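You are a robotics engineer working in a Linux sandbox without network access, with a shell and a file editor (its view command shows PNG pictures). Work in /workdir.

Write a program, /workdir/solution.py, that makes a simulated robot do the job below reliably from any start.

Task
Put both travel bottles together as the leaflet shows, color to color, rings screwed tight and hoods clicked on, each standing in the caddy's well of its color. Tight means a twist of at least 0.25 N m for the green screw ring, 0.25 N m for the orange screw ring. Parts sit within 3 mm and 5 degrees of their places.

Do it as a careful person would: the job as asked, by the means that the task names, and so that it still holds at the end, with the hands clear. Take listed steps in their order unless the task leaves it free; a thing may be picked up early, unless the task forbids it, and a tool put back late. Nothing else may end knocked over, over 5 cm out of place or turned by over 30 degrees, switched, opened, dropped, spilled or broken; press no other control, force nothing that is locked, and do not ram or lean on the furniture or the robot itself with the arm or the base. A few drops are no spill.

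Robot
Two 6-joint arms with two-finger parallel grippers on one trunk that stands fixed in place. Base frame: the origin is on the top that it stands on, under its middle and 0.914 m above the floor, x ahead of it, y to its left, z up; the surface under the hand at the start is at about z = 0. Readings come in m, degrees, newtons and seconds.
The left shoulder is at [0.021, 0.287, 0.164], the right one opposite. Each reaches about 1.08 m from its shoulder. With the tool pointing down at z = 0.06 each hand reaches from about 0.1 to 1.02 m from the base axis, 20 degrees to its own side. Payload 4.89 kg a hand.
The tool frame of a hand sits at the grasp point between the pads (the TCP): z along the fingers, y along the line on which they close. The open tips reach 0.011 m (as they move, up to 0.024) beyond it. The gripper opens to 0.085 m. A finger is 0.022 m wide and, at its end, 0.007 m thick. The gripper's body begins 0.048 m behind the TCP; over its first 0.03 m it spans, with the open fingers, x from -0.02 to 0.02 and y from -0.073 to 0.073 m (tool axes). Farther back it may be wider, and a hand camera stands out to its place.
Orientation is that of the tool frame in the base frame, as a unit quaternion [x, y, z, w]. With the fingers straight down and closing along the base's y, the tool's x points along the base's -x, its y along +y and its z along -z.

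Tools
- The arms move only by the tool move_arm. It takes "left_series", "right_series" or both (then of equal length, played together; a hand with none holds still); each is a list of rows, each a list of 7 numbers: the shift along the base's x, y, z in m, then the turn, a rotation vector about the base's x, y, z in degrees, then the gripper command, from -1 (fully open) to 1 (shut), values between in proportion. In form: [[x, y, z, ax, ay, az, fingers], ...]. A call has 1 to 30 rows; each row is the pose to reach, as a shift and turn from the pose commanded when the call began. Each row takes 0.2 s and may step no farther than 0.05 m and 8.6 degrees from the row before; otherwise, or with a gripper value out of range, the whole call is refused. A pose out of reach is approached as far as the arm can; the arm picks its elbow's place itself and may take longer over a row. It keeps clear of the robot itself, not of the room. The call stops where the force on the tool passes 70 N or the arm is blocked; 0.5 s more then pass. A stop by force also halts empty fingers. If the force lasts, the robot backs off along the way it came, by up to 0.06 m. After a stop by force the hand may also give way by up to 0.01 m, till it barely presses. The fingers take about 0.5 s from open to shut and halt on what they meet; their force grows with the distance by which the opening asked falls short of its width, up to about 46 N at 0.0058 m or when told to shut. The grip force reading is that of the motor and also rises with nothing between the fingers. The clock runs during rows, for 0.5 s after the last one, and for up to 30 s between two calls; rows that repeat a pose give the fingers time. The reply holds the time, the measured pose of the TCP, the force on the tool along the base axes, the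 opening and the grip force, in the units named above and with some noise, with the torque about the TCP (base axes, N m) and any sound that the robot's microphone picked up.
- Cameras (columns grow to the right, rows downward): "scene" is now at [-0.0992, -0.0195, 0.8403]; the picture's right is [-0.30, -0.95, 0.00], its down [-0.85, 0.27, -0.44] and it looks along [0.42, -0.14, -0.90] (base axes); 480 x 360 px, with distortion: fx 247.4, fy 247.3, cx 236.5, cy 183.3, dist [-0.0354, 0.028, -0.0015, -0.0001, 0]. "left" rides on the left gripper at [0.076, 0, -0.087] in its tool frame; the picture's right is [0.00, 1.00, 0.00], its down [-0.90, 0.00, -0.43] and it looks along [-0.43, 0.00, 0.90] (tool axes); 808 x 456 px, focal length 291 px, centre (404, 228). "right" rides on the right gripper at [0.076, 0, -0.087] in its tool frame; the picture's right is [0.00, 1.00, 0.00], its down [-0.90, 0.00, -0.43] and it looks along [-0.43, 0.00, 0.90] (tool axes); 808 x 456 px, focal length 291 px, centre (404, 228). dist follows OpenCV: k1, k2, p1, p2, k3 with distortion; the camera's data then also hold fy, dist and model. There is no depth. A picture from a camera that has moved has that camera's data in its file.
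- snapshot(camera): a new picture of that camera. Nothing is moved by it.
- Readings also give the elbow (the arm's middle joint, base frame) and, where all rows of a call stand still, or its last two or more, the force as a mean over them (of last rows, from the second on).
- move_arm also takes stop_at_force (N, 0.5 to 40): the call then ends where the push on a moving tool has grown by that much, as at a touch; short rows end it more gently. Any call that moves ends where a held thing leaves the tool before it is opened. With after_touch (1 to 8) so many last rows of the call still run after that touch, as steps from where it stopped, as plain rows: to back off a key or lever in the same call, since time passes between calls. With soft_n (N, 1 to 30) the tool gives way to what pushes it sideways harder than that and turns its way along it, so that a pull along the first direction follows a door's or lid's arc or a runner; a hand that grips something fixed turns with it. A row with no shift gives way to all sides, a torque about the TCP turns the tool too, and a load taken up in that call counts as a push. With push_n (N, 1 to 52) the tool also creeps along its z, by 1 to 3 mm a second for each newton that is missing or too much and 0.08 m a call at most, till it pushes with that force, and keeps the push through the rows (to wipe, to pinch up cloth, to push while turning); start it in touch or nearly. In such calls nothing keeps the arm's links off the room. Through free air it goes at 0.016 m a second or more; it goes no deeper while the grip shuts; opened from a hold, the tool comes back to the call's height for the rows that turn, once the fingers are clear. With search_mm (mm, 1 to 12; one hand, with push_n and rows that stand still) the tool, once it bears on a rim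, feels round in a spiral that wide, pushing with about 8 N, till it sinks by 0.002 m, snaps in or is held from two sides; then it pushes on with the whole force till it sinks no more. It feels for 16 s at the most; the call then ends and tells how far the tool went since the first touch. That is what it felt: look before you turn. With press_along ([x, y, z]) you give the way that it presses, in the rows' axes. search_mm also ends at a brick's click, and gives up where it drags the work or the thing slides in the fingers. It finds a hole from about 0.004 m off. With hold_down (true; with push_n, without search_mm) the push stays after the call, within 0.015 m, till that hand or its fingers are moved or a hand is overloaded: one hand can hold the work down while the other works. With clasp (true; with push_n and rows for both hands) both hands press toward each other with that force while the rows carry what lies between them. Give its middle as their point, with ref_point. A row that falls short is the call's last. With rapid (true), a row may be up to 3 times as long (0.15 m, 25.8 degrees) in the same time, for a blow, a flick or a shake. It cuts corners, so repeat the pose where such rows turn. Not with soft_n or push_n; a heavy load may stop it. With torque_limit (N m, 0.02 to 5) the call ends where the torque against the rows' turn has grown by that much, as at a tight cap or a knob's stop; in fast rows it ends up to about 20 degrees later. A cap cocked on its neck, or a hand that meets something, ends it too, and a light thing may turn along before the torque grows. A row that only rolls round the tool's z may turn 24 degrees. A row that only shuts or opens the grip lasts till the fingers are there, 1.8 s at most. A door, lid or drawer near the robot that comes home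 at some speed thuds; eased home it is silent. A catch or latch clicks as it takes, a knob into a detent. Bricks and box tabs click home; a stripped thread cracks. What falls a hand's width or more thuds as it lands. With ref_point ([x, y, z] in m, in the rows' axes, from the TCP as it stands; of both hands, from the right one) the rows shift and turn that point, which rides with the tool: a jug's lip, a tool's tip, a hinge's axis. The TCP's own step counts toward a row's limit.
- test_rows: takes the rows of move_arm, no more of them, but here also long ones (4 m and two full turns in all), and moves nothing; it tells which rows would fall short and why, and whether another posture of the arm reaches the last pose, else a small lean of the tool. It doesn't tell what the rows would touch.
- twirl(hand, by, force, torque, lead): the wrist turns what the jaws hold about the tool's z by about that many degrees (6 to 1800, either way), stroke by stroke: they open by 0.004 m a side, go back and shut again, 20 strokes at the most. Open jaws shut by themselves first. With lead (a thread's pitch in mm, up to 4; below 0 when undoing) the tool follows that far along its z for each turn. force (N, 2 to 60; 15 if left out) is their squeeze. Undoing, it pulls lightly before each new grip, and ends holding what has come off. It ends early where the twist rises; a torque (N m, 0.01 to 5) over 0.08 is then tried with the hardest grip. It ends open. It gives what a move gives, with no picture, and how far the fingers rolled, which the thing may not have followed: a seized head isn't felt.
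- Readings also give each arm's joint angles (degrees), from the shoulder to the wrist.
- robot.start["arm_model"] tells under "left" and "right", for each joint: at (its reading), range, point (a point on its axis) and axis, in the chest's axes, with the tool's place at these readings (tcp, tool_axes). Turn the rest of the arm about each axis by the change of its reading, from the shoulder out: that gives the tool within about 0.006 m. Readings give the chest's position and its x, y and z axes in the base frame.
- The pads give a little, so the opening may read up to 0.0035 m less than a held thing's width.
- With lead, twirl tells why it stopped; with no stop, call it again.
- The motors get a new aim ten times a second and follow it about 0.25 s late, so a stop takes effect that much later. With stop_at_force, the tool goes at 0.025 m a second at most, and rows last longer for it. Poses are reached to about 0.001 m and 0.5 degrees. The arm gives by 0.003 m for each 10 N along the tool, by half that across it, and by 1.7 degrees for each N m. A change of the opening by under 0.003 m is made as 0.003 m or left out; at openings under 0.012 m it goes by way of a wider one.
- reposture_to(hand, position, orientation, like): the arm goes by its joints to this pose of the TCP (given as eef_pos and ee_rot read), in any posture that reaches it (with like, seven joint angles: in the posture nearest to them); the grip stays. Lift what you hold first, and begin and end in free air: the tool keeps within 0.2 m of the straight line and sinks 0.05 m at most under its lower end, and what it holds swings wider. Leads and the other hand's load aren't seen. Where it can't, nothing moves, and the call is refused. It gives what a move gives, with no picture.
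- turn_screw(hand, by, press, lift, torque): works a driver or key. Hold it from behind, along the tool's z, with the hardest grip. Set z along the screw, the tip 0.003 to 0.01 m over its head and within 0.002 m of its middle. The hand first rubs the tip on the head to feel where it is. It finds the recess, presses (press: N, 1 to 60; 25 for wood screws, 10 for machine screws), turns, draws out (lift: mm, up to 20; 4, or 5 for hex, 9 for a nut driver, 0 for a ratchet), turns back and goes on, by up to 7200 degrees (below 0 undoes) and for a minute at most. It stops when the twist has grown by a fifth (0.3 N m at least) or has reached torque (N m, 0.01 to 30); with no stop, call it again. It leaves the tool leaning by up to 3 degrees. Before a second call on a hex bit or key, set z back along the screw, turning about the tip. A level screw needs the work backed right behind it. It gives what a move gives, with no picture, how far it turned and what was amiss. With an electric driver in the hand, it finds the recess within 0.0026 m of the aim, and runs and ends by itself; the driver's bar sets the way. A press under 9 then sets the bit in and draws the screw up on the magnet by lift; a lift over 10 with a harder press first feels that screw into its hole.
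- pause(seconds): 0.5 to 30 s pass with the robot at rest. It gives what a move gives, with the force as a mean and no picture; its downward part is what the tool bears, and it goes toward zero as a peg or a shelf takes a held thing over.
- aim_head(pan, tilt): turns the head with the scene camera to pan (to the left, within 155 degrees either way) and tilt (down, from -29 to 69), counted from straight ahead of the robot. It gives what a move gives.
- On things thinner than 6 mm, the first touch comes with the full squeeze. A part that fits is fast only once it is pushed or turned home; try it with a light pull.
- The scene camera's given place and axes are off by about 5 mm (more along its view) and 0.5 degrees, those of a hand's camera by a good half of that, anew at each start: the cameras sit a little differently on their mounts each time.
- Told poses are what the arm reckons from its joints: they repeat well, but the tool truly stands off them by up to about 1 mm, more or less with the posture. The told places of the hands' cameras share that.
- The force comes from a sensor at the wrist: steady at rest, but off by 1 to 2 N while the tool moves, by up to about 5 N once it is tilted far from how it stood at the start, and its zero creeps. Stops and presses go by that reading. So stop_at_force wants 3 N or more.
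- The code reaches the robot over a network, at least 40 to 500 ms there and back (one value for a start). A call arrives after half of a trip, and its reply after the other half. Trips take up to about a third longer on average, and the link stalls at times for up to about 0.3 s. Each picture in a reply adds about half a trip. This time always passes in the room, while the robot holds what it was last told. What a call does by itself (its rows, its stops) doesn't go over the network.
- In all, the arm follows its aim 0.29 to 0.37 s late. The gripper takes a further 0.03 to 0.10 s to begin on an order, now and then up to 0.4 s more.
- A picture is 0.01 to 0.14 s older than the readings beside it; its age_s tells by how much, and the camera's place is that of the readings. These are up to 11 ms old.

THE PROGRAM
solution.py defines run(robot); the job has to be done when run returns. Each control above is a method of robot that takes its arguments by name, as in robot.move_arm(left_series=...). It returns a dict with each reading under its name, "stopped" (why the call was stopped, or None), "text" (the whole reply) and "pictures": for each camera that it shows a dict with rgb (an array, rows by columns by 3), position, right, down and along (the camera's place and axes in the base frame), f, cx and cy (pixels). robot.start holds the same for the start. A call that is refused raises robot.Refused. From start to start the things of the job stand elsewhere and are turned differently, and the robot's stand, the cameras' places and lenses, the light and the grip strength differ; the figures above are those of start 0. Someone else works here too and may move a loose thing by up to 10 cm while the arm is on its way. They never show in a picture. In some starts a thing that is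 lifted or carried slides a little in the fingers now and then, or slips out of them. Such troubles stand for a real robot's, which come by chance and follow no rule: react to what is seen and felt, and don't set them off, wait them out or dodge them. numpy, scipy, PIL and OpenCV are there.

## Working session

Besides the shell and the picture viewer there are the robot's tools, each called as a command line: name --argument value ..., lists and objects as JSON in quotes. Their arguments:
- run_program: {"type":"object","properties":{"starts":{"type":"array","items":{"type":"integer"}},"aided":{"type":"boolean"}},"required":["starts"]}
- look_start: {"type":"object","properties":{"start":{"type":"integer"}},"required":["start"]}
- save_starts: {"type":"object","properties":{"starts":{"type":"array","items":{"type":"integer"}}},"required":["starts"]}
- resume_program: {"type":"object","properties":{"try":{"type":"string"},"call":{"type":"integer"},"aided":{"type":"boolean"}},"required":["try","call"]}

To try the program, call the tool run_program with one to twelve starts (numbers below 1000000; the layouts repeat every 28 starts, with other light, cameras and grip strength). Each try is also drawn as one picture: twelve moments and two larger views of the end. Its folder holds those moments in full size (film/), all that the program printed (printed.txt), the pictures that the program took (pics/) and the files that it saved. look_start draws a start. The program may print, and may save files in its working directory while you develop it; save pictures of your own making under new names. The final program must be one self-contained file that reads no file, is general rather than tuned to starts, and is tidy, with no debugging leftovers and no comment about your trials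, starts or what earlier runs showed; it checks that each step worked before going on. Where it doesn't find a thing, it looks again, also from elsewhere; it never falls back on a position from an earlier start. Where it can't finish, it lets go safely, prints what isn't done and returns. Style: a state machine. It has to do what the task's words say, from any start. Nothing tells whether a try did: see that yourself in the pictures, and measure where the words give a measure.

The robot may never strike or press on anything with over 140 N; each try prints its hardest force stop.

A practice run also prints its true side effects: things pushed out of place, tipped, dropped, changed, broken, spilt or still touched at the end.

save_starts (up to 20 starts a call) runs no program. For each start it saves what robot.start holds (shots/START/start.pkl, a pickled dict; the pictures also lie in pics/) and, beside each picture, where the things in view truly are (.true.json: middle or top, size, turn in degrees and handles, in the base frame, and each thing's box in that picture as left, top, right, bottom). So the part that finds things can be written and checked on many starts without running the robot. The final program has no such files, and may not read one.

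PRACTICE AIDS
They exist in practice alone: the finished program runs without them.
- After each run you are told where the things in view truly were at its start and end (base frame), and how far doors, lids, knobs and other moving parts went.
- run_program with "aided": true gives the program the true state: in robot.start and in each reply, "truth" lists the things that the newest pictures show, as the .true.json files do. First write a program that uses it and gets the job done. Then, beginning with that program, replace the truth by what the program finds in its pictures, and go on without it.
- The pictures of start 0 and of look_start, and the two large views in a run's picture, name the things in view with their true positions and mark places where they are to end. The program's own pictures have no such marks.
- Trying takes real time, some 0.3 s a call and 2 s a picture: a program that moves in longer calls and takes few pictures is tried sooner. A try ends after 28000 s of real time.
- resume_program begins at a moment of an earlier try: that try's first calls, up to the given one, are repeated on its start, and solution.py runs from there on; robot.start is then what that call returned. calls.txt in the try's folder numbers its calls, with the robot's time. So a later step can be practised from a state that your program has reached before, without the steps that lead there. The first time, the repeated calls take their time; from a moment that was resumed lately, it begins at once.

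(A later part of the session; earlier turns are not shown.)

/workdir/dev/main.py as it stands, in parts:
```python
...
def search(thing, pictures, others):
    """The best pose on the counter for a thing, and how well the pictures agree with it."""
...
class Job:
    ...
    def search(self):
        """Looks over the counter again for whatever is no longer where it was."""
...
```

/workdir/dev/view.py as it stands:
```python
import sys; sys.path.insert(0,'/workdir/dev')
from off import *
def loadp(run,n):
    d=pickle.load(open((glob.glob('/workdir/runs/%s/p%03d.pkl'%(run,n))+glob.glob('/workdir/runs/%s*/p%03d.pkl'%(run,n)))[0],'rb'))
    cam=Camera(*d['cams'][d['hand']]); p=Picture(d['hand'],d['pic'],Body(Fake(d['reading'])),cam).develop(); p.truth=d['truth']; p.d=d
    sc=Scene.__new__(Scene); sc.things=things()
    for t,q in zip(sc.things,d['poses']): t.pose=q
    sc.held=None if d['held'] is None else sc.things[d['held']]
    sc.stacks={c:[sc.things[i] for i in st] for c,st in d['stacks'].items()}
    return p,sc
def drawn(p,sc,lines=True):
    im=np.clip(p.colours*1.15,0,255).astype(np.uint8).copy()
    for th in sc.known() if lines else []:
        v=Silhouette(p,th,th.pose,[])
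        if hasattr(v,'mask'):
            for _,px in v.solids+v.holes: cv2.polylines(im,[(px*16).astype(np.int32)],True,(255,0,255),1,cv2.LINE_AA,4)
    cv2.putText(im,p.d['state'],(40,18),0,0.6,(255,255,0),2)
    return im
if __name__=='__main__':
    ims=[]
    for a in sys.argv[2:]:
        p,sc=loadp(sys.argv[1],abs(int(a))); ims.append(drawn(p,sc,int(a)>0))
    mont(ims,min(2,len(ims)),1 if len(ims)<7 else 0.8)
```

```bash
cd /workdir && cat dev/src/50_job.py; cat dev/tail_log.py
```

```text
# ---------------------------------------------------------------- the job

LEAFLET = (BOTTLE, VENT, TEAT, RING, HOOD)
# Survey views of the right hand: the camera's place, its heading and how far it looks ahead.
NEAR_VIEWS = (((0.46, -0.46, 0.50), 0, -15), ((0.60, -0.15, 0.48), 0, -5), ((0.29, 0.02, 0.47), 20, -10),
              ((0.33, -0.22, 0.45), 90, 0), ((0.18, -0.15, 0.45), 0, 30), ((0.36, -0.30, 0.45), -70, 5))
FAR_VIEWS = (((0.30, -0.64, 0.46), 70, 20), ((0.74, -0.25, 0.46), 150, 30))
TOUCH = 6.0             # N
TIGHT = 0.40            # N m
SCREWED_DOWN = 0.098    # height of a tight ring's foot
PATIENCE = 6
MOST_STATES = 300


def view_posture(hand, place, heading, ahead):
    pose = tool_pose((0, 0, 0), heading * MIRROR[hand][1], ahead + np.degrees(np.arcsin(CAMERA_MOUNT[0, 2])))
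    return inverse(hand, shifted(pose, place * MIRROR[hand] - (pose @ CAMERA_MOUNT)[:3, 3]))[0]


class Job:
    """The state machine. Each state is a method that returns the next state."""

    def __init__(self, robot):
        self.body = Body(robot)
        self.scene = Scene(self.body)
        self.planner = GraspPlanner(self.body, self.scene)
        self.survey_pictures = []
        self.fastened = set()
        self.stack = None       # the stack that is being worked on
        self.transfer = None    # the part that is being moved, and how
        self.dock = None        # where the working hand is headed
        self.hand = None
        self.way_back = None    # where the working hand is in free air again
        self.setbacks = 0

    def run(self, state):
        for _ in range(MOST_STATES):
            try:
                state = state()
            except Trouble as trouble:
                self.setbacks += 1
                print(f"Setback: {trouble}.")
                state = self.recover
            if state is None:
                return
            if self.setbacks > PATIENCE:
                break
        self.give_up()

    # ------------------------------------------------------------ small moves

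    def go(self, hand, posture):
        if not self.planner.travel(hand, posture):
            raise Trouble(f"there is no clear way for the {hand} arm")

    def take_turn(self, hand, park=PARK):
        """Gives a hand the room by parking the other."""
        if not self.planner.travel(OTHER[hand], park):
            self.go(hand, PARK)
            self.go(OTHER[hand], park)
        self.hand = hand

    def view(self, hand, views):
        pictures = []
        for view in views:
            if self.planner.travel(hand, view_posture(hand, *view)):
                pictures.append(self.scene.picture(hand))
        return pictures

    def creep(self, goal, step=0.005):
        """Moves the working hand slowly; tells whether it met nothing."""
        return self.body.slide(self.hand, goal, step=step, stop_at_force=TOUCH)

    def back_out(self):
        if self.way_back is not None:
            goal, self.way_back = self.way_back, None
            if not self.body.slide(self.hand, goal, step=0.015):
                raise Trouble(f"the {self.hand} hand was stopped on its way out: {self.body.reading['stopped']}")

    def check_hold(self, picture):
        """Measures how the part sits between the fingers."""
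        scene, tool = self.scene, self.body.pose(self.hand)
        x, y, z = tool[:3, :3].T
        freedom = motions([0.004 * x, 0.0005 * y, 0.003 * z], [0.15 * y, 0.005 * x])
        if not scene.refit(scene.held, [picture], freedom, pivot=tool[:3, 3] + 0.01 * z):
            raise Trouble(f"the {scene.held} is not in the hand as it was taken")
        scene.in_hand = np.linalg.inv(tool) @ scene.held.pose

    def check_stack(self, picture):
        """Measures where the stack's axis is."""
        base = self.stack[:2][-1]
        if not self.scene.refit(base, [picture], SLIDING):
            raise Trouble(f"the {base} is not where it was")
        return base.centre

    # ------------------------------------------------------------ states: looking

    def survey(self):
        body, scene = self.body, self.scene
        pictures = [Picture(hand, body.robot.start["pictures"][hand], body, scene.cameras[hand]) for hand in HANDS]
        for hand in HANDS:
            body.slide(hand, shifted(body.pose(hand), UP * (0.38 - body.pose(hand)[2, 3])))
        for hand in HANDS:
            if self.planner.travel(hand, parked(body.joints(hand)[0])):
                pictures.append(scene.picture(hand))
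        for hand in sorted(HANDS, key=lambda hand: -body.joints(hand)[0]):
            self.go(hand, PARK)
        for hand in HANDS:
            self.take_turn(hand)
            pictures += self.view(hand, NEAR_VIEWS)
        scene.calibrate(pictures)
        scene.locate(pictures)
        for hand in reversed(HANDS):
            self.take_turn(hand)
            pictures += self.view(hand, FAR_VIEWS)
        for picture in pictures:
            picture.develop()
        scene.locate(pictures)
        scene.chart(pictures)
        self.survey_pictures = pictures
        return self.choose

    def search(self):
        """Looks over the counter again for whatever is no longer where it was."""
        scene, pictures = self.scene, []
        first = self.hand or HANDS[0]
        for hand in (first, OTHER[first]):
            self.take_turn(hand)
            shake = self.planner.random.uniform(-1, 1, 3) * [0.03, 0.03, 0.01]
            pictures += self.view(hand, [(place + shake, *rest) for place, *rest in NEAR_VIEWS + FAR_VIEWS])
            scene.locate(pictures)
            if not scene.missing():
                return self.choose
        raise Trouble("I cannot find the " + " or the ".join(map(str, scene.missing())))

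    def choose(self):
        """Settles the leaflet's next step."""
        scene = self.scene
        if scene.missing():
            return self.search
        if scene.held:
            return self.carry
        for self.stack in scene.stacks.values():
            top = self.stack[-1]
            if top.shape in (RING, HOOD) and top not in self.fastened:
                return self.screw if top.shape is RING else self.press
        done = min(len(stack) for stack in scene.stacks.values()) - 1
        if done == len(LEAFLET):
            return self.finish
        shape = LEAFLET[done]
        for colour, self.stack in scene.stacks.items():
            if len(self.stack) == done + 1:
                parts = [part for part in scene.loose() if part.shape is shape
                         and (part.colour == colour or part.colour not in COLOURS)]
                target = upright(self.stack[-1].centre, HANDLING[shape].seat)
                self.transfer = self.planner.best_transfer(parts, target, self.stack)
                if self.transfer:
                    return self.approach
        raise Trouble(f"I find no clear grasp for a {shape.name}")

    # ------------------------------------------------------------ states: moving a part

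    def approach(self):
        """Brings the open hand over the part, and looks whether that is still there."""
        transfer, thing = self.transfer, self.transfer.thing
        self.take_turn(transfer.hand, transfer.park)
        self.body.asked[self.hand] = HANDLING[thing.shape].wide
        self.go(self.hand, transfer.pick.hover)
        relative, before = np.linalg.inv(thing.pose) @ transfer.pick.pose, thing.centre
        if not self.scene.refit(thing, [self.scene.picture(self.hand)], freedom_on_counter(thing.pose)):
            thing.pose = None
            raise Trouble(f"the {thing} is not where it was")
        if np.linalg.norm(thing.centre - before) > 0.005:
            return self.choose
        transfer.pick.pose = thing.pose @ relative
        return self.grasp

    def grasp(self):
        body, scene, hand = self.body, self.scene, self.hand
        thing, pick = self.transfer.thing, self.transfer.pick
        handling = HANDLING[thing.shape]
        self.way_back = shifted(pick.pose, pick.way_out)
        body.slide(hand, self.way_back)
        if not self.creep(pick.pose):
            thing.pose = None
            raise Trouble(f"the hand met something on its way to the {thing}")
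        relative = np.linalg.inv(thing.pose) @ pick.pose
        if not scene.refit(thing, [scene.picture(hand)], freedom_on_counter(thing.pose)):
            thing.pose = None
            raise Trouble(f"the {thing} is not between the fingers")
        self.creep(thing.pose @ relative)
        width = body.grip(hand, handling.squeeze)
        scene.held, scene.holder, scene.in_hand = thing, hand, np.linalg.inv(body.pose(hand)) @ thing.pose
        if abs(width - handling.width) > 0.004:
            raise Trouble(f"the grip on the {thing} is {1000 * width:.0f} mm wide")
        self.back_out()
        self.check_hold(scene.picture(hand))
        return self.carry

    def carry(self):
        body, scene, hand = self.body, self.scene, self.scene.holder
        self.take_turn(hand, self.transfer.park)
        target = upright(self.stack[-1].centre, HANDLING[scene.held.shape].seat)
        docks = self.planner.put_docks(hand, scene.held, scene.in_hand, target,
                                       body.balls(OTHER[hand]), [scene.held, *self.stack])
        docks.sort(key=lambda dock: dock.cost + np.abs(dock.hover - body.joints(hand)).sum() / 300)
        for self.dock in docks[:4]:
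            if self.planner.travel(hand, self.dock.hover):
                return self.seat
        raise Trouble(f"there is no clear way to carry the {scene.held}")

    def seat(self):
        """Lines the part up over the stack, lowers it into its place and lets go."""
        body, scene, hand, thing = self.body, self.scene, self.hand, self.scene.held
        handling = HANDLING[thing.shape]
        picture = scene.picture(hand)
        self.check_hold(picture)
        axis = self.check_stack(picture)
        righted = Rotation.align_vectors([UP], [thing.pose[:3, 2]])[0].as_matrix() @ thing.pose[:3, :3]
        target = upright(axis, handling.seat)
        target[:3, :3] = righted
        goal = target @ np.linalg.inv(scene.in_hand)
        self.way_back = shifted(goal, HOVER * UP)
        body.slide(hand, self.way_back)
        if self.creep(shifted(goal, 0.006 * UP)):
            self.creep(goal, step=0.002)
        short = body.pose(hand)[2, 3] - goal[2, 3]
        if short > 0.003:
            raise Trouble(f"the {thing} stopped {1000 * short:.0f} mm short of its place")
        body.grip(hand, min(handling.width + 0.016, handling.wide))
        thing.pose, scene.held, scene.holder = target, None, None
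        self.back_out()
        return self.verify

    def verify(self):
        """Looks whether the part sits in its place."""
        thing = self.transfer.thing
        picture = self.scene.picture(self.hand)
        if not self.scene.refit(thing, [picture], SLIDING):
            thing.pose = None
            raise Trouble(f"the {thing} did not stay in its place")
        self.stack.append(thing)
        return self.choose

    # ------------------------------------------------------------ states: fastening

    def screw(self):
        """Turns the ring down stroke by stroke, pressing it so that the bottle does not turn along."""
        body, scene, ring = self.body, self.scene, self.stack[-1]
        hand, park, dock, sweep = self.planner.best_strokes(ring, self.stack)
        self.take_turn(hand, park)
        body.asked[hand] = 0.066
        self.go(hand, dock.hover)
        axis = self.check_stack(scene.picture(hand))
        grasp = dock.pose.copy()
        grasp[:2, 3] = axis[:2]
        self.way_back = shifted(grasp, HOVER * UP)
        body.slide(hand, self.way_back)
        turned = 0
        for _ in range(int(1000 / sweep)):
            start = shifted(grasp, -min(turned / 540, 1) * 0.005 * UP)
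            if not self.creep(start):
                raise Trouble(f"the hand met something on its way to the {ring}")
            body.grip(hand, 0.04)
            stroke, tight = self.stroke(sweep)
            turned += stroke
            body.grip(hand, 0.066)
            if tight:
                break
            level = shifted(start, UP * (body.aim[hand][2, 3] - start[2, 3]))
            body.follow(hand, [level @ spun(angle) for angle in np.linspace(stroke, 0, 40)])
        else:
            raise Trouble(f"the {ring} does not tighten")
        self.way_back = shifted(body.pose(hand), HOVER * UP)
        self.back_out()
        ring.pose = upright(axis, SCREWED_DOWN)
        scene.picture(hand)
        self.fastened.add(ring)
        return self.choose

    def stroke(self, sweep):
        """One clockwise turn of the wrist: how far it went, and whether the ring came tight."""
        body, hand = self.body, self.hand
        first = body.joints(hand)[5]
        angles = np.r_[0, 0, np.linspace(0, sweep, int(sweep / 6.7) + 2)]
        tight = not body.send(hand, [(0, 0, 0, 0, 0, -angle) for angle in angles], push_n=32, torque_limit=TIGHT)
        reason = body.reading["stopped"]
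        self.ease()
        if tight and "torque" not in reason:
            raise Trouble(f"the turn was stopped: {reason}")
        return abs(body.joints(hand)[5] - first), tight

    def ease(self):
        """Takes the push off the working hand."""
        for _ in range(3):
            push = self.body.force(self.hand)[2]
            if push < 4:
                break
            self.body.send(self.hand, [(0, 0, 0.00042 * push, 0, 0, 0)] * 2)

    def press(self):
        """Presses the hood home with the shut fingers."""
        body, scene, hood = self.body, self.scene, self.stack[-1]
        hand, park, dock = self.planner.best_press(hood, self.stack)
        self.take_turn(hand, park)
        self.go(hand, dock.hover)
        axis = self.check_stack(scene.picture(hand))
        body.grip(hand, 0.0)
        goal = dock.pose.copy()
        goal[:2, 3] = axis[:2]
        self.way_back = shifted(goal, dock.way_out)
        body.slide(hand, shifted(goal, 0.02 * UP))
        if self.creep(shifted(goal, -0.005 * UP), step=0.003):
            raise Trouble(f"the fingers did not meet the {hood}")
        for force in (15, 28, 40, 52):
            body.send(hand, np.zeros((10, 6)), push_n=force)
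            clicked = body.heard("snap", "click")
            self.ease()
            if clicked:
                break
        else:
            raise Trouble(f"the {hood} does not click")
        self.back_out()
        body.grip(hand, OPEN)
        scene.picture(hand)
        self.fastened.add(hood)
        return self.choose

    # ------------------------------------------------------------ states: endings

    def recover(self):
        """Gets the working hand clear, and finds out whether it still holds a part."""
        body, scene, hand = self.body, self.scene, self.hand
        if scene.held:
            try:
                self.check_hold(scene.picture(hand))
            except Trouble:
                scene.held.pose, scene.held, scene.holder = None, None, None
        if not scene.held:
            body.grip(hand, min(max(body.width(hand), body.asked[hand]) + 0.016, OPEN))
        self.back_out()
        return self.choose

    def give_up(self):
        print("Not done.")

    def finish(self):
        for hand in (self.hand, OTHER[self.hand]):
            self.go(hand, PARK)
        print("Both bottles are put together and stand in their wells.")


def run(robot):
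    job = Job(robot)
    job.run(job.survey)


# ================= dev logging
import pickle,time,traceback,os
_L=open('log.txt','w'); _S=dict(state='',n=0,calls=0,job=None,truth=None)
def _log(*a): print(*a,file=_L,flush=True)
_f=lambda v,k=1000,d=1: ' '.join('%.*f'%(d,k*x) for x in v)
class _Spy:
    def __init__(s,r): s.r=r; s.start=r.start; s.Refused=r.Refused
    def move_arm(s,**k):
        if time.time()-_S['t0']>2000 or _S['calls']>800: raise RuntimeError('dev budget')
        _S['calls']+=1; R=s.r.move_arm(**k); h='left' if 'left_series' in k else 'right'; rows=k[h+'_series']
        extra=[l for l in R['text'].splitlines() if any(w in l for w in('heard','stopped','reach','slid','fell','left the'))]
        _log('   #%d t%.0f %s n%d [%s] %s -> %s F %s Tz %.2f w %.1f g %.0f q6 %.0f'%(_S['calls'],R['clock'],h[0],len(rows),_f(rows[-1][:3]),{a:b for a,b in k.items() if 'series' not in a} or '',_f(R[h+'_eef_pos']),_f(R[h+'_ft_force'],1),R[h+'_ft_torque'][2],1000*R[h+'_grip_width'],R[h+'_gripper_force'],R[h+'_joint angles'][-1]),*extra)
        return R
    def snapshot(s,**k):
        if time.time()-_S['t0']>2000 or _S['calls']>800: raise RuntimeError('dev budget')
        _S['calls']+=1; R=s.r.snapshot(**k); _S['truth']=R.get('truth'); return R
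_picture=Scene.picture
def _spicture(self,hand):
    p=_picture(self,hand); _S['n']+=1
    pickle.dump(dict(hand=hand,state=_S['state'],pic=dict(rgb=p.rgb,f=p.lens[0,0],cx=p.lens[0,2]+.5,cy=p.lens[1,2]+.5,position=p.told[:3,3],right=p.told[:3,0],down=p.told[:3,1],along=p.told[:3,2]),truth=_S['truth'],
        reading={k:v for k,v in self.body.reading.items() if k not in('pictures','truth','arm_model')},cams={h:(c.mount,c.gain) for h,c in self.cameras.items()},
        poses=[t.pose for t in self.things],held=self.things.index(self.held) if self.held else None,stacks={c:[self.things.index(t) for t in st] for c,st in self.stacks.items()}),open('p%03d.pkl'%_S['n'],'wb'))
    if _S['state'] not in('survey','search'): _log('   pic',_S['n'],'#%d'%_S['calls'])
    return p
Scene.picture=_spicture
def _true(th):
    key={'well':'caddy','bottle':th.colour+' travel','ring':th.colour+' screw','hood':th.colour+' bottle hood','vent':'vent','teat':'teat'}[th.shape.name]
    c=[t for t in _S['truth'] or [] if key in t['name'] and 'centre' in t]
    if not c or th.pose is None: return ''
    t=min(c,key=lambda t:np.linalg.norm(t['centre']-th.centre)); x=np.array(t['centre'])
    if th.shape is WELL: a=np.radians(t['yaw']); x=x+(0.05 if th.colour=='orange' else -0.05)*np.array([np.cos(a),np.sin(a),0])
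    return 'ERR %s tilt %s yaw %s'%(_f(th.centre-x),t.get('tilt'),t.get('yaw'))
_refit=Scene.refit
def _srefit(self,thing,pictures,freedom,**o):
    before=thing.centre; s0=self.score(thing,pictures); ok=_refit(self,thing,pictures,freedom,**o)
    if len(pictures)<3: _log('   fit',thing,'dof',len(freedom),'ok' if ok else 'FAILED','score %.2f -> %.2f'%(s0 or -1,self.score(thing,pictures) or -1),'moved',_f(thing.centre-before),'tilt %.1f'%thing.tilt,_true(thing))
    return ok
Scene.refit=_srefit
def _wrap(name):
    f=getattr(Job,name)
    def g(self):
        _S['state']=name; _log(name.upper(),'#%d'%_S['calls'],'real %.0f'%(time.time()-_S['t0']))
        if name=='choose':
            sc=self.scene; ix=sc.things.index
            pickle.dump(dict(cams={h:(c.mount,c.gain) for h,c in sc.cameras.items()},poses=[t.pose for t in sc.things],stacks={c:[ix(t) for t in st] for c,st in sc.stacks.items()},fastened=[ix(t) for t in self.fastened],held=sc.held and ix(sc.held),hand=self.hand,asked=self.body.asked,
                distance=sc.distance.astype(np.float16),reading={k:v for k,v in self.body.reading.items() if k not in('pictures','truth','arm_model')}),open('s%03d.pkl'%_S['calls'],'wb'))
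        if name=='approach':
            t=self.transfer; _log('  ',t.thing,_f(t.thing.centre),'tilt %.0f'%t.thing.tilt,t.hand,'lean %.0f'%np.degrees(np.arctan2(t.grasp[0,2],-t.grasp[2,2])),'park',t.park[0],'cost %.1f'%t.cost)
        try: return f(self)
        except Trouble as e: _log('TROUBLE',e); raise
    setattr(Job,name,g)
for _n in 'survey search choose approach grasp carry seat verify screw press recover give_up finish set_aside inspect'.split():
    if hasattr(Job,_n): _wrap(_n)
def run(robot):
    _S['t0']=time.time(); job=Job(_Spy(robot)); state=job.survey
    if robot.start['clock']>1:
        d=pickle.load(open(open('/workdir/tmp/resume.txt').read().strip(),'rb')); sc=job.scene
        for h,(m,g) in d['cams'].items(): sc.cameras[h].mount,sc.cameras[h].gain=m,g
        for t,p in zip(sc.things,d['poses']): t.pose=p
        sc.stacks={c:[sc.things[i] for i in st] for c,st in d['stacks'].items()}; job.fastened={sc.things[i] for i in d['fastened']}
        sc.distance=d['distance'].astype(np.float32); job.hand=d['hand']; job.body.asked=d['asked']; state=job.choose
        if 'left_eef_pos' not in robot.start: job.body.reading=d['reading']
    try: job.run(state)
    except Exception: traceback.print_exc(); traceback.print_exc(file=_L)
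```

```bash
cd /workdir && cat dev/surv.py dev/off.py; cat tmp/t15.py; cat tmp/t21.py; cat dev/build.py; nproc; free -g; ls
```

```text
"""All surveys in one form."""
from view import *
RUNS=[f for f in SURVEYS]+sorted(glob.glob('/workdir/runs/022_*'),key=lambda f:int(f.split('start')[1]))
def rname(f): return f.split('/')[3]
class B:
    def __init__(s): pass
def survey(f):
    if f.endswith('.pkl'): pics,cams,T=load(f)
    else:
        run=rname(f); n=1; pics=[]
        last=loadp(run,19)[0].d['cams']; cams={h:Camera(*last[h]) for h in HANDS}
        while True:
            d=pickle.load(open(f+'/p%03d.pkl'%n,'rb'))
            if d['state']!='survey': break
            p=Picture(d['hand'],d['pic'],Body(Fake(d['reading'])),cams[d['hand']]).develop(); p.truth=d['truth']; p.reading=d['reading']; pics.append(p); n+=1
        T=list({(t['name'],round(t['centre'][0]*25),round(t['centre'][1]*25)):t for p in pics for t in p.truth or [] if 'centre' in t and 'size' in t}.values())
    sc=Scene(Body(Fake(pics[-1].reading))); sc.cameras=cams
    return pics,sc,T
def located(f):
    pics,sc,T=survey(f); c='/workdir/tmp/loc_%s.pkl'%rname(f)
    if not os.path.exists(c):
        sc.locate(pics); pickle.dump(([t.pose for t in sc.things],np.packbits(np.array(bare_counter(pics)),axis=-1),bare_counter(pics)[0].shape),open(c,'wb'))
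    poses,bits,shape=pickle.load(open(c,'rb'))
    for t,q in zip(sc.things,poses): t.pose=q
    return pics,sc,T,list(np.unpackbits(bits,axis=-1)[...,:shape[1]])
def leaflet_points(T):
    t=[t for t in T if 'leaflet' in t['name']][0]; a=np.radians(t['yaw']); u=np.array([np.cos(a),np.sin(a),0]); v=np.cross(UP,u); v*=np.sign(v@t['centre'])
    c=np.array(t['centre'])*[1,1,0]
    return np.array([c+s*u*t['size'][0]/2+(h*0.134-0.5*t['size'][1])*v+h*UP*t['size'][2] for s in np.linspace(-1,1,21) for h in np.linspace(0,1,11)])
def heightmap(sc,k=3):
    solid=sc.distance<0; H=(solid*np.arange(solid.shape[2])).max(2)*CELL
    im=cv2.applyColorMap((H/0.3*255).astype(np.uint8),cv2.COLORMAP_JET)[::-1,::-1,::-1].copy(); im=cv2.resize(im,None,fx=k,fy=k,interpolation=cv2.INTER_NEAREST)
    U=lambda x:(int((GRID_SIZE[1]-1-(x[1]-GRID_ORIGIN[1])/CELL)*k),int((GRID_SIZE[0]-1-(x[0]-GRID_ORIGIN[0])/CELL)*k))
    for t in sc.known(): cv2.circle(im,U(t.centre),int(t.shape.radius/CELL*k),(255,255,255),1)
    return im,U
import sys; sys.path.insert(0,'/workdir/dev')
import pickle,glob,time,os,json
import main
from main import *
from smont import mont
np.set_printoptions(precision=4,suppress=True,linewidth=170)
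class Fake:
    def __init__(s,r): s.start=r
CACHE='/workdir/tmp/cams.pkl'
def load(f,develop=True):
    P=pickle.load(open(f,'rb')); mounts={h:Camera() for h in HANDS}
    pics=[Picture(p['hand'],p['pic'],Body(Fake(p['reading'])),mounts[p['hand']]) for p in P]
    C=pickle.load(open(CACHE,'rb')) if os.path.exists(CACHE) else {}
    if f not in C:
        calibrate(pics,mounts); balance(pics,bare_counter(pics),mounts); C[f]={h:(mounts[h].mount,mounts[h].gain) for h in HANDS}; pickle.dump(C,open(CACHE,'wb'))
    for h in HANDS: mounts[h].mount,mounts[h].gain=C[f][h]
    if develop:
        for p in pics: p.develop()
    T={}
    for p,q in zip(P,pics):
        q.truth=p['truth']; q.reading=p['reading']
        for t in p['truth'] or []:
            if 'centre' in t and 'size' in t: T[t['name'],round(t['centre'][0]*25),round(t['centre'][1]*25)]=t
    return pics,mounts,list(T.values())
SURVEYS=sorted(glob.glob('/workdir/runs/01[78]*/survey.pkl'),key=lambda f:int(f.split('start')[1].split('/')[0]))
def name(f): return f.split('/')[-2]
def mstr(m): return ' | '.join(str(np.round(np.r_[m[h][:3,3]*1000,Rotation.from_matrix(m[h][:3,:3]).as_rotvec(degrees=True)],2)) for h in HANDS)
def things():
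    L=[Thing(s,c) for s in (WELL,BOTTLE,HOOD,RING) for c in ('green','orange')]
    return L+[Thing(VENT,'blue'),Thing(VENT,'blue'),Thing(TEAT,'grey'),Thing(TEAT,'grey')]
def true_centres(th,T):
    if th.shape is WELL:
        c=[t for t in T if 'caddy' in t['name']][0]; a=np.radians(c['yaw']); return [np.array(c['centre'])+(0.05 if th.colour=='orange' else -0.05)*np.array([np.cos(a),np.sin(a),0])]
    key={'bottle':th.colour+' travel','ring':th.colour+' screw','hood':th.colour+' bottle hood','vent':'vent','teat':'teat'}[th.shape.name]
    return [np.array(t['centre']) for t in T if key in t['name'] and 'centre' in t]
def err(th,T,pose=None):
    c=th.centre if pose is None else transform(pose,UP*th.shape.height/2)
    return min((1000*(c-x) for x in true_centres(th,T)),key=np.linalg.norm,default=np.full(3,np.nan))
def overlay(p,th,pose,others=(),S=4,size=None):
    v=Silhouette(p,th,pose,others)
    if not hasattr(v,'mask'): return np.zeros((PATCH*S,PATCH*S,3),np.uint8)
    z=v.zoom*S; A=np.column_stack([np.eye(2)/z,v.corner]); im=cv2.warpAffine(np.clip(p.colours*1.2,0,255).astype(np.uint8),A,(PATCH*S,PATCH*S),flags=cv2.INTER_CUBIC|cv2.WARP_INVERSE_MAP)
    for _,px in v.solids+v.holes:
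        for q in ((px-v.corner)*z).round().astype(int): cv2.circle(im,tuple(map(int,q)),0,(255,0,255),-1)
    P,N,O=v.edges(0.002)
    for q in ((p.project(P)[0]+N*O[:,None]-v.corner)*z).round().astype(int): cv2.circle(im,tuple(map(int,q)),1,(255,255,0),-1)
    cv2.putText(im,'%.2f'%v.overlap(),(30,18),0,0.55,(255,255,255),2)
    return im
import sys; sys.path.insert(0,'/workdir/dev')
from off import *
def scene_of(f):
    c='/workdir/tmp/scene_%s.pkl'%name(f)
    if os.path.exists(c) and len(sys.argv)<3: return pickle.load(open(c,'rb'))
    pics,m,T=load(f); sc=Scene(None); sc.locate(pics); sc.chart(pics)
    d=dict(poses=[t.pose for t in sc.things],distance=sc.distance); pickle.dump(d,open(c,'wb')); return d
for f in SURVEYS[int(sys.argv[1])::2]:
    d=scene_of(f); sc=Scene(None); sc.distance=d['distance']
    for t,p in zip(sc.things,d['poses']): t.pose=p
    pl=GraspPlanner(None,sc); out=[]; t0=time.time()
    for shape in (BOTTLE,VENT,TEAT,RING,HOOD):
        for c in COLOURS:
            st=sc.stacks[c]; tgt=make_pose((*st[0].centre[:2],HANDLING[shape].seat))
            c_=[t for t in sc.loose() if t.shape is shape and (t.colour==c or t.colour not in COLOURS)]
            o=pl.best_transfer(c_,tgt,st)
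            if o is None: out.append('NONE%s'%c_[0].centre[:2].round(2)); th=c_[0]
            else: th=o.thing; out.append('%s%d%s:%.1f'%(o.hand[0],round(np.degrees(np.arcsin(o.grasp[0,2]))),'' if o.park[0]==-18 else 'p%d'%o.park[0],o.cost))
            th.pose=tgt; st.append(th)
    print(name(f)[4:],'%.0fs'%(time.time()-t0),' '.join(out),flush=True)
import sys; sys.path.insert(0,'/workdir/dev')
from surv import *
ims=[]
for f in RUNS[int(sys.argv[1]):int(sys.argv[2])]:
    pics,sc,T,bare=located(f); t0=time.time()
    sc.fill(carve(pics,bare,sc.known())); L=leaflet_points(T)
    g=ndimage.map_coordinates(sc.distance,((L-GRID_ORIGIN)/CELL).T,order=1,mode='nearest')
    e=[np.linalg.norm(err(t,T)) if t.pose is not None else np.nan for t in sc.things]
    print(rname(f),'leaflet gap max %.0f'%(1000*g.max()),'at',L[g.argmax()],'err',np.round(e,1),'%.1fs'%(time.time()-t0),flush=True)
    im,U=heightmap(sc,2)
    for x in L[10::11]: cv2.circle(im,U(x),1,(255,0,255),-1)
    cv2.putText(im,rname(f),(40,18),0,0.6,(255,255,255),2); ims.append(im)
mont(ims,3,1,out=sys.argv[3] if len(sys.argv)>3 else '/workdir/tmp/m.png')
import glob,sys
src=''.join(open(f).read() for f in sorted(glob.glob('/workdir/dev/src/[0-9]*.py')))
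open('/workdir/dev/main.py','w').write(src)
tail=''.join(open(f).read() for f in sys.argv[1:])
open('/workdir/solution.py','w').write(src+tail)
2
               total        used        free      shared  buff/cache   available
Mem:               3           0           2           0           0           3
Swap:              0           0           0
dev
pics
runs
shots
solution.py
start0
tmp
```

```bash
cd /workdir && cat tmp/t25.py; cat dev/view.py; cat dev/tail_truth.py; du -sh /workdir; df -h /workdir
```

```text
import sys,re; sys.path.insert(0,'/workdir/dev')
from off import *
K,F,Y,why,QQ=pickle.load(open('/workdir/tmp/guard.pkl','rb'))
def margin(a,b,M):
    if b=='trunk': return M['trunk_'+('hand' if a=='hand' else 'arm')]
    if b[0]=='o': return M['other']
    if a=='hand' and b=='fore': return M['hf']
    if a=='hand': return M['hand']
    if a[:5]=='wrist' and b in('foot','shoulder','upper'): return M['wrist']
    return -99
for M in (dict(trunk_hand=12,trunk_arm=12,other=36,hf=32,hand=28,wrist=37),dict(trunk_hand=12,trunk_arm=22,other=62,hf=34,hand=34,wrist=42),dict(trunk_hand=12,trunk_arm=15,other=60,hf=33,hand=31,wrist=40)):
    S=F-np.array([margin(a,b,M) for a,b in K]); s=S.min(1)
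    print(M,'missed',(Y&(s>0)).sum(),'needless',(~Y&(s<0)).sum())
    if M['other']>40:
      for i in np.where(Y&(s>0))[0]: print('   ',QQ[i][0],QQ[i][1].round(0),why[i][15:],[(K[k],round(F[i,k])) for k in np.argsort(S[i])[:3]])
import sys; sys.path.insert(0,'/workdir/dev')
from off import *
def loadp(run,n):
    d=pickle.load(open((glob.glob('/workdir/runs/%s/p%03d.pkl'%(run,n))+glob.glob('/workdir/runs/%s*/p%03d.pkl'%(run,n)))[0],'rb'))
    cam=Camera(*d['cams'][d['hand']]); p=Picture(d['hand'],d['pic'],Body(Fake(d['reading'])),cam).develop(); p.truth=d['truth']; p.d=d
    sc=Scene.__new__(Scene); sc.things=things()
    for t,q in zip(sc.things,d['poses']): t.pose=q
    sc.held=None if d['held'] is None else sc.things[d['held']]
    sc.stacks={c:[sc.things[i] for i in st] for c,st in d['stacks'].items()}
    return p,sc
def drawn(p,sc,lines=True):
    im=np.clip(p.colours*1.15,0,255).astype(np.uint8).copy()
    for th in sc.known() if lines else []:
        v=Silhouette(p,th,th.pose,[])
        if hasattr(v,'mask'):
            for _,px in v.solids+v.holes: cv2.polylines(im,[(px*16).astype(np.int32)],True,(255,0,255),1,cv2.LINE_AA,4)
    cv2.putText(im,p.d['state'],(40,18),0,0.6,(255,255,0),2)
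    return im
if __name__=='__main__':
    ims=[]
    for a in sys.argv[2:]:
        p,sc=loadp(sys.argv[1],abs(int(a))); ims.append(drawn(p,sc,int(a)>0))
    mont(ims,min(2,len(ims)),1 if len(ims)<7 else 0.8)

def _trefit(self,thing,pictures,freedom,**o):
    keep=thing.pose.copy(); ok=_srefit(self,thing,pictures,freedom,**o)
    if len(pictures)>=3: return ok
    thing.pose=keep; e=_true(thing)
    if not e: return True
    err=np.array([float(x) for x in e.split()[1:4]])/1000
    if np.linalg.norm(err)>0.008: return False
    if len(freedom)<=3 or np.linalg.norm(err)>0.002: thing.pose=shifted(keep,-err*([1,1,0] if len(freedom)<=3 else 1))
    return True
Scene.refit=_trefit
3.8G	/workdir
Filesystem      Size  Used Avail Use% Mounted on
/dev/vda        252G  5.3G   76G   7% /
```

```bash
cd /workdir && python3 - <<'E'
import re,glob
for f in sorted(glob.glob('runs/022_*/log.txt')):
    L=open(f).read().splitlines(); out=[]; prev=None; cur=[]
    for l in L:
        if l.startswith('SCREW') or l.startswith('PRESS') or l.startswith('CHOOSE'):
            if cur: out.append(cur); cur=[]
        m=re.search(r'-> (\S+) (\S+) (\S+) F (\S+) (\S+) (\S+) Tz (\S+) w (\S+) g (\S+) q6 (\S+)',l)
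        if m:
            v=list(map(float,m.groups()))
            if 'torque_limit' in l: cur.append((round(abs(v[9]-prev[9])),round(v[2]-prev[2],1),v[6],v[5]))
            prev=v
    for c in out: print(f[9:16],sum(x[0] for x in c),c)
E
grep -h -B3 -A8 "^PRESS" runs/022_start4/log.txt | head -5; grep -h -A22 "^PRESS" runs/022_start4/log.txt | head -30
```

```text
start10 550 [(169, -2.9, 0.04, 29.7), (170, -4.0, 0.04, 32.0), (169, -3.8, 0.04, 32.8), (42, -2.4, -0.02, 0.9)]
start10 554 [(170, -3.1, 0.04, 31.3), (170, -3.7, 0.05, 30.9), (170, -3.7, 0.05, 30.8), (44, -2.6, -0.04, 1.3)]
start12 557 [(171, -3.2, 0.0, 31.4), (169, -3.6, 0.03, 29.7), (170, -3.2, 0.03, 30.6), (47, -3.1, -0.03, 1.5)]
start12 557 [(140, -2.7, 0.04, 31.1), (140, -2.5, 0.04, 30.8), (140, -2.8, 0.03, 31.7), (137, -3.1, -0.05, 1.8)]
start19 560 [(170, -3.9, 0.05, 31.4), (170, -3.3, 0.03, 31.1), (170, -4.4, 0.04, 33.1), (50, -2.9, -0.04, 2.0)]
start19 558 [(170, -3.1, 0.05, 30.7), (170, -2.3, 0.04, 32.0), (170, -3.6, 0.04, 31.0), (48, -2.2, -0.04, 1.8)]
start3/ 553 [(169, -3.5, 0.07, 31.6), (169, -3.4, 0.06, 31.1), (169, -2.7, 0.07, 31.3), (46, -2.2, -0.03, 1.3)]
start3/ 560 [(170, -3.4, 0.07, 31.6), (170, -3.2, 0.06, 30.9), (170, -4.2, 0.05, 29.9), (50, -1.3, -0.01, 0.6)]
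start4/ 557 [(170, -3.6, 0.07, 32.6), (170, -3.9, 0.05, 31.4), (170, -5.1, 0.06, 31.7), (47, -2.3, -0.01, 2.3)]
start4/ 550 [(170, -2.8, 0.04, 32.3), (170, -4.4, 0.06, 30.5), (170, -3.7, 0.04, 31.9), (40, -1.3, -0.05, 2.5)]
start5/ 561 [(171, -4.2, 0.06, 31.6), (170, -3.7, 0.07, 31.6), (169, -4.3, 0.07, 32.4), (51, -2.9, 0.0, 1.9)]
start5/ 557 [(170, -3.3, 0.08, 32.0), (170, -3.8, 0.07, 31.5), (170, -4.5, 0.09, 31.1), (47, -3.1, -0.01, 2.7)]
start6/ 555 [(160, -4.5, 0.06, 32.0), (160, -4.6, 0.04, 31.2), (160, -4.3, 0.04, 31.9), (75, -3.6, -0.02, 3.3)]
start6/ 545 [(170, -3.6, 0.05, 31.1), (169, -3.7, 0.05, 33.2), (169, -4.3, 0.07, 31.7), (37, -2.5, -0.01, 2.1)]
start7/ 557 [(171, -3.4, 0.08, 32.8), (170, -3.5, 0.06, 33.7), (170, -4.1, 0.07, 32.3), (46, -2.8, -0.03, 2.9)]
start7/ 558 [(169, -4.0, 0.05, 30.4), (169, -3.7, 0.07, 31.0), (170, -4.3, 0.04, 30.8), (50, -2.4, 0.0, 2.6)]
   pic 67 #273
   fit green hood dof 2 ok score 0.71 -> 0.73 moved -0.9 2.1 0.0 tilt 0.0 ERR -0.9 2.1 -1.0 tilt 0 yaw 45.0
CHOOSE #273 real 1045
PRESS #273 real 1045
   #274 t588 r n3 [0.5 -2.0 8.6]  -> 261.8 -52.0 223.5 F 0.3 0.6 -0.7 Tz 0.00 w 71.2 g 0 q6 -37
PRESS #273 real 1045
   #274 t588 r n3 [0.5 -2.0 8.6]  -> 261.8 -52.0 223.5 F 0.3 0.6 -0.7 Tz 0.00 w 71.2 g 0 q6 -37
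   pic 68 #275
   fit green bottle dof 2 FAILED score 0.16 -> 0.16 moved 0.0 0.0 0.0 tilt 0.0 ERR 0.0 -0.0 -0.5 tilt 0 yaw 169.0
   #276 t590 r n2 [0.0 0.0 0.0]  -> 261.5 -51.9 223.2 F 0.4 0.6 -0.8 Tz 0.01 w 0.0 g 32 q6 -37
   #277 t591 r n1 [-0.3 -0.0 -20.1]  -> 261.3 -52.1 202.5 F 0.6 0.1 0.1 Tz 0.01 w 0.0 g 32 q6 -37
   #278 t594 r n9 [-0.1 0.0 -24.9] {'stop_at_force': 6.0} -> 261.7 -51.7 184.3 F 0.8 0.2 1.1 Tz 0.02 w 0.0 g 30 q6 -37 stopped in row 9 (right hand): the force on the tool changed by as much as was asked; the commanded pose now lies on the row's line, as far along as the tool got
   #279 t597 r n10 [0.0 0.0 0.0] {'push_n': 15} -> 261.7 -51.6 183.8 F 0.4 -0.1 14.3 Tz 0.01 w 0.0 g 30 q6 -37
   #280 t599 r n2 [0.0 0.0 6.0]  -> 261.3 -51.7 184.2 F 1.0 0.6 2.7 Tz 0.00 w 0.0 g 30 q6 -37
   #281 t602 r n10 [0.0 0.0 0.0] {'push_n': 28} -> 262.1 -51.1 183.5 F -1.4 -2.0 27.7 Tz 0.01 w 0.0 g 30 q6 -37
   #282 t603 r n2 [0.0 0.0 11.6]  -> 260.7 -52.1 184.3 F 1.2 1.0 2.0 Tz 0.00 w 0.0 g 30 q6 -37
   #283 t606 r n10 [0.0 0.0 0.0] {'push_n': 40} -> 262.2 -51.3 182.3 F -2.9 -3.5 38.2 Tz 0.02 w 0.0 g 29 q6 -37 heard: snap
   #284 t608 r n2 [0.0 0.0 16.0]  -> 260.6 -52.3 183.3 F 1.4 0.7 2.0 Tz 0.02 w 0.0 g 30 q6 -37
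   #285 t609 r n3 [0.4 0.3 39.7]  -> 260.6 -52.4 222.6 F 0.7 0.7 -0.6 Tz 0.01 w 0.0 g 31 q6 -38
   #286 t611 r n2 [0.0 0.0 0.0]  -> 260.6 -52.3 222.4 F 0.7 0.7 -0.7 Tz 0.01 w 85.1 g 0 q6 -38
   pic 69 #287
CHOOSE #287 real 1120
APPROACH #287 real 1122
   orange hood 293.3 -268.8 28.0 tilt 0 right lean 0 park -18.0 cost 0.6
   #288 t616 r n9 [32.4 -216.7 -115.0]  -> 293.3 -268.5 107.0 F 0.4 0.9 -0.2 Tz 0.02 w 82.5 g 0 q6 -6
   pic 70 #289
   fit orange hood dof 2 ok score 0.96 -> 0.96 moved -0.0 0.9 0.0 tilt 0.0 ERR -0.8 2.0 0.0 tilt 0 yaw -156.0
GRASP #289 real 1127
--
PRESS #306 real 1189
   #307 t648 r n1 [-1.3 -1.0 10.9]  -> 357.2 -82.0 223.5 F 0.6 0.2 -0.7 Tz 0.01 w 71.2 g 0 q6 1
   pic 75 #308
   fit orange bottle dof 2 FAILED score 0.12 -> 0.12 moved 0.0 0.0 0.0 tilt 0.0 ERR 1.0 1.0 -0.5 tilt 0 yaw 134.0
   #309 t651 r n2 [0.0 0.0 0.0]  -> 357.1 -82.0 223.2 F 0.6 0.7 -1.0 Tz 0.02 w 0.0 g 30 q6 1
   #310 t652 r n1 [-0.0 -0.0 -20.1]  -> 357.1 -82.2 202.6 F 0.8 0.4 0.0 Tz 0.01 w 0.0 g 31 q6 1
```

```bash
cd /workdir && grep -h "heard" runs/022_*/log.txt | sed 's/.*heard/heard/' | sort | uniq -c; grep -h -A1 "TROUBLE" runs/022_*/log.txt | grep TROUBLE | sort | uniq -c;  grep -h -A45 "^APPROACH" runs/022_start4/log.txt | sed -n 1,50p | cut -c1-190
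```

```text
     16 heard: snap
      5 TROUBLE I find no clear grasp for a bottle
      6 TROUBLE I find no clear grasp for a teat
      2 TROUBLE the green bottle is not where it was
      1 TROUBLE the hand met something on its way to the grey teat
      8 TROUBLE the left arm fell short of a pose
      1 TROUBLE the left arm was stopped on its way: stopped in row 10 (left hand): the held thing left the tool; the commanded pose is now the measured one
      1 TROUBLE the left arm was stopped on its way: stopped in row 4 (left hand): the held thing left the tool; the commanded pose is now the measured one
      1 TROUBLE the orange hood is not where it was
      8 TROUBLE the right arm fell short of a pose
      1 TROUBLE the right hand was stopped on its way out: stopped in row 5 (right hand): the held thing left the tool; the commanded pose is now the measured one
APPROACH #40 real 152
   green bottle 137.5 -49.3 52.5 tilt 0 left lean 0 park -18.0 cost 0.5
   #41 t106 l n15 [-530.7 -258.1 -194.8]  -> 138.1 -50.3 185.1 F 0.5 -0.3 0.3 Tz -0.01 w 80.4 g 0 q6 -6
   #42 t108 l n1 [-0.1 0.3 -30.1]  -> 137.7 -49.1 154.4 F 0.7 0.4 -0.2 Tz 0.00 w 80.4 g 0 q6 -6
   pic 19 #43
   fit green bottle dof 2 FAILED score 0.41 -> 0.41 moved 0.0 0.0 0.0 tilt 0.0 ERR -0.5 0.7 -0.5 tilt 0 yaw 165.0
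GRASP #43 real 165
   #44 t110 l n1 [0.5 -0.7 0.1]  -> 138.4 -49.9 154.3 F 0.0 -0.1 0.3 Tz 0.00 w 80.4 g 0 q6 -6
   #45 t114 l n16 [-0.1 -0.0 -79.9] {'stop_at_force': 6.0} -> 138.6 -50.0 75.2 F 0.2 -0.2 0.2 Tz 0.00 w 80.4 g 0 q6 -6
   pic 20 #46
   fit green bottle dof 2 ok score 0.58 -> 0.62 moved -2.1 2.1 0.0 tilt 0.0 ERR -2.1 2.1 -0.5 tilt 0 yaw 165.0
   #47 t116 l n1 [-0.1 0.0 -0.1] {'stop_at_force': 6.0} -> 138.6 -50.0 75.1 F 0.4 -0.2 0.3 Tz 0.01 w 80.4 g 0 q6 -6
   #48 t118 l n2 [0.0 0.0 0.0]  -> 138.5 -50.0 75.2 F 0.2 0.8 3.0 Tz 0.00 w 54.7 g 24 q6 -6
   #49 t120 l n6 [-0.2 0.0 79.9]  -> 138.2 -49.8 154.5 F 0.0 0.1 -0.4 Tz -0.01 w 54.7 g 24 q6 -6
   pic 21 #50
   fit green bottle dof 5 ok score 0.59 -> 0.71 moved 0.4 1.2 -2.4 tilt 1.5 ERR -0.8 1.4 -2.6 tilt 0 yaw 164.0
CARRY #50 real 182
   #51 t123 l n4 [120.0 -3.2 6.4]  -> 258.4 -53.1 160.9 F 0.3 -0.2 -0.8 Tz 0.00 w 54.7 g 24 q6 -8
SEAT #51 real 186
   pic 22 #52
   fit green bottle dof 5 FAILED score 0.52 -> 0.52 moved 0.0 0.0 0.0 tilt 0.1 ERR -0.1 -0.2 0.2 tilt 0 yaw 174.0
   fit green well dof 2 ok score 0.88 -> 0.86 moved 0.1 0.7 0.0 tilt 0.0 ERR -0.3 0.7 0.0 tilt 0 yaw -16.0
   #53 t125 l n1 [0.2 -0.0 0.1]  -> 258.1 -53.1 161.0 F 0.3 -0.1 -0.7 Tz 0.00 w 54.7 g 24 q6 -8
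   #54 t129 l n15 [0.1 -0.0 -74.0] {'stop_at_force': 6.0} -> 258.3 -53.3 86.7 F 0.6 0.3 0.0 Tz 0.02 w 54.7 g 24 q6 -8
   #55 t130 l n3 [0.0 0.0 -5.9] {'stop_at_force': 6.0} -> 258.3 -53.6 81.5 F 0.5 0.4 -0.2 Tz 0.01 w 54.7 g 24 q6 -8
   #56 t132 l n2 [0.0 0.0 0.0]  -> 258.3 -53.6 81.5 F 0.4 0.6 -0.1 Tz 0.01 w 70.9 g 0 q6 -8
   #57 t134 l n6 [0.0 0.2 79.9]  -> 258.4 -53.1 161.3 F 0.3 -0.1 -0.2 Tz -0.02 w 70.9 g 0 q6 -8
VERIFY #57 real 203
   pic 23 #58
   fit green bottle dof 2 FAILED score 0.23 -> 0.23 moved 0.0 0.0 0.0 tilt 0.0 ERR -1.1 -0.2 -0.5 tilt 0 yaw 174.0
CHOOSE #58 real 204
APPROACH #58 real 206
   orange bottle 3.9 107.4 52.5 tilt 0 left lean 0 park -18.0 cost 0.8
   #59 t139 l n7 [-254.4 160.5 -6.4]  -> 3.6 107.4 154.5 F 0.6 -0.3 0.2 Tz 0.00 w 79.6 g 0 q6 -14
   pic 24 #60
   fit orange bottle dof 2 ok score 0.61 -> 0.64 moved -1.3 1.6 0.0 tilt 0.0 ERR -0.3 2.0 -0.5 tilt 0 yaw 109.0
GRASP #60 real 210
   #61 t140 l n1 [-0.8 -0.4 0.1]  -> 2.8 107.2 154.6 F 0.4 -0.2 0.6 Tz 0.00 w 79.6 g 0 q6 -14
   #62 t145 l n16 [0.1 -0.1 -79.9] {'stop_at_force': 6.0} -> 2.9 107.2 74.6 F -0.2 0.5 0.5 Tz 0.00 w 79.6 g 0 q6 -14
   pic 25 #63
   fit orange bottle dof 2 ok score 0.62 -> 0.73 moved -0.2 2.9 0.0 tilt 0.0 ERR -0.2 2.8 -0.5 tilt 0 yaw 109.0
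   #64 t147 l n1 [0.0 -0.1 0.1] {'stop_at_force': 6.0} -> 2.9 107.1 74.8 F -0.1 0.3 0.4 Tz 0.00 w 79.6 g 0 q6 -14
   #65 t149 l n2 [0.0 0.0 0.0]  -> 2.9 107.2 75.0 F 0.3 0.1 0.2 Tz 0.00 w 54.0 g 19 q6 -14
   #66 t151 l n6 [0.1 -0.1 80.0]  -> 2.6 106.7 155.4 F 0.6 0.3 -0.6 Tz -0.02 w 54.0 g 19 q6 -14
   pic 26 #67
   fit orange bottle dof 5 ok score 0.59 -> 0.81 moved 0.2 1.5 -2.7 tilt 1.5 ERR -0.0 1.0 -2.8 tilt 0 yaw 109.0
CARRY #67 real 227
   #68 t153 l n3 [0.1 0.1 70.4]  -> 4.0 107.0 225.9 F 0.4 0.2 -0.6 Tz -0.02 w 54.0 g 19 q6 -14
   #69 t158 l n12 [350.3 -187.4 -0.1]  -> 353.1 -80.2 226.1 F 0.3 0.3 -0.4 Tz -0.01 w 54.0 g 19 q6 -14
   #70 t159 l n2 [0.1 -0.0 -64.6]  -> 352.4 -80.5 160.8 F 0.8 0.1 -0.1 Tz 0.00 w 54.0 g 19 q6 -14
```

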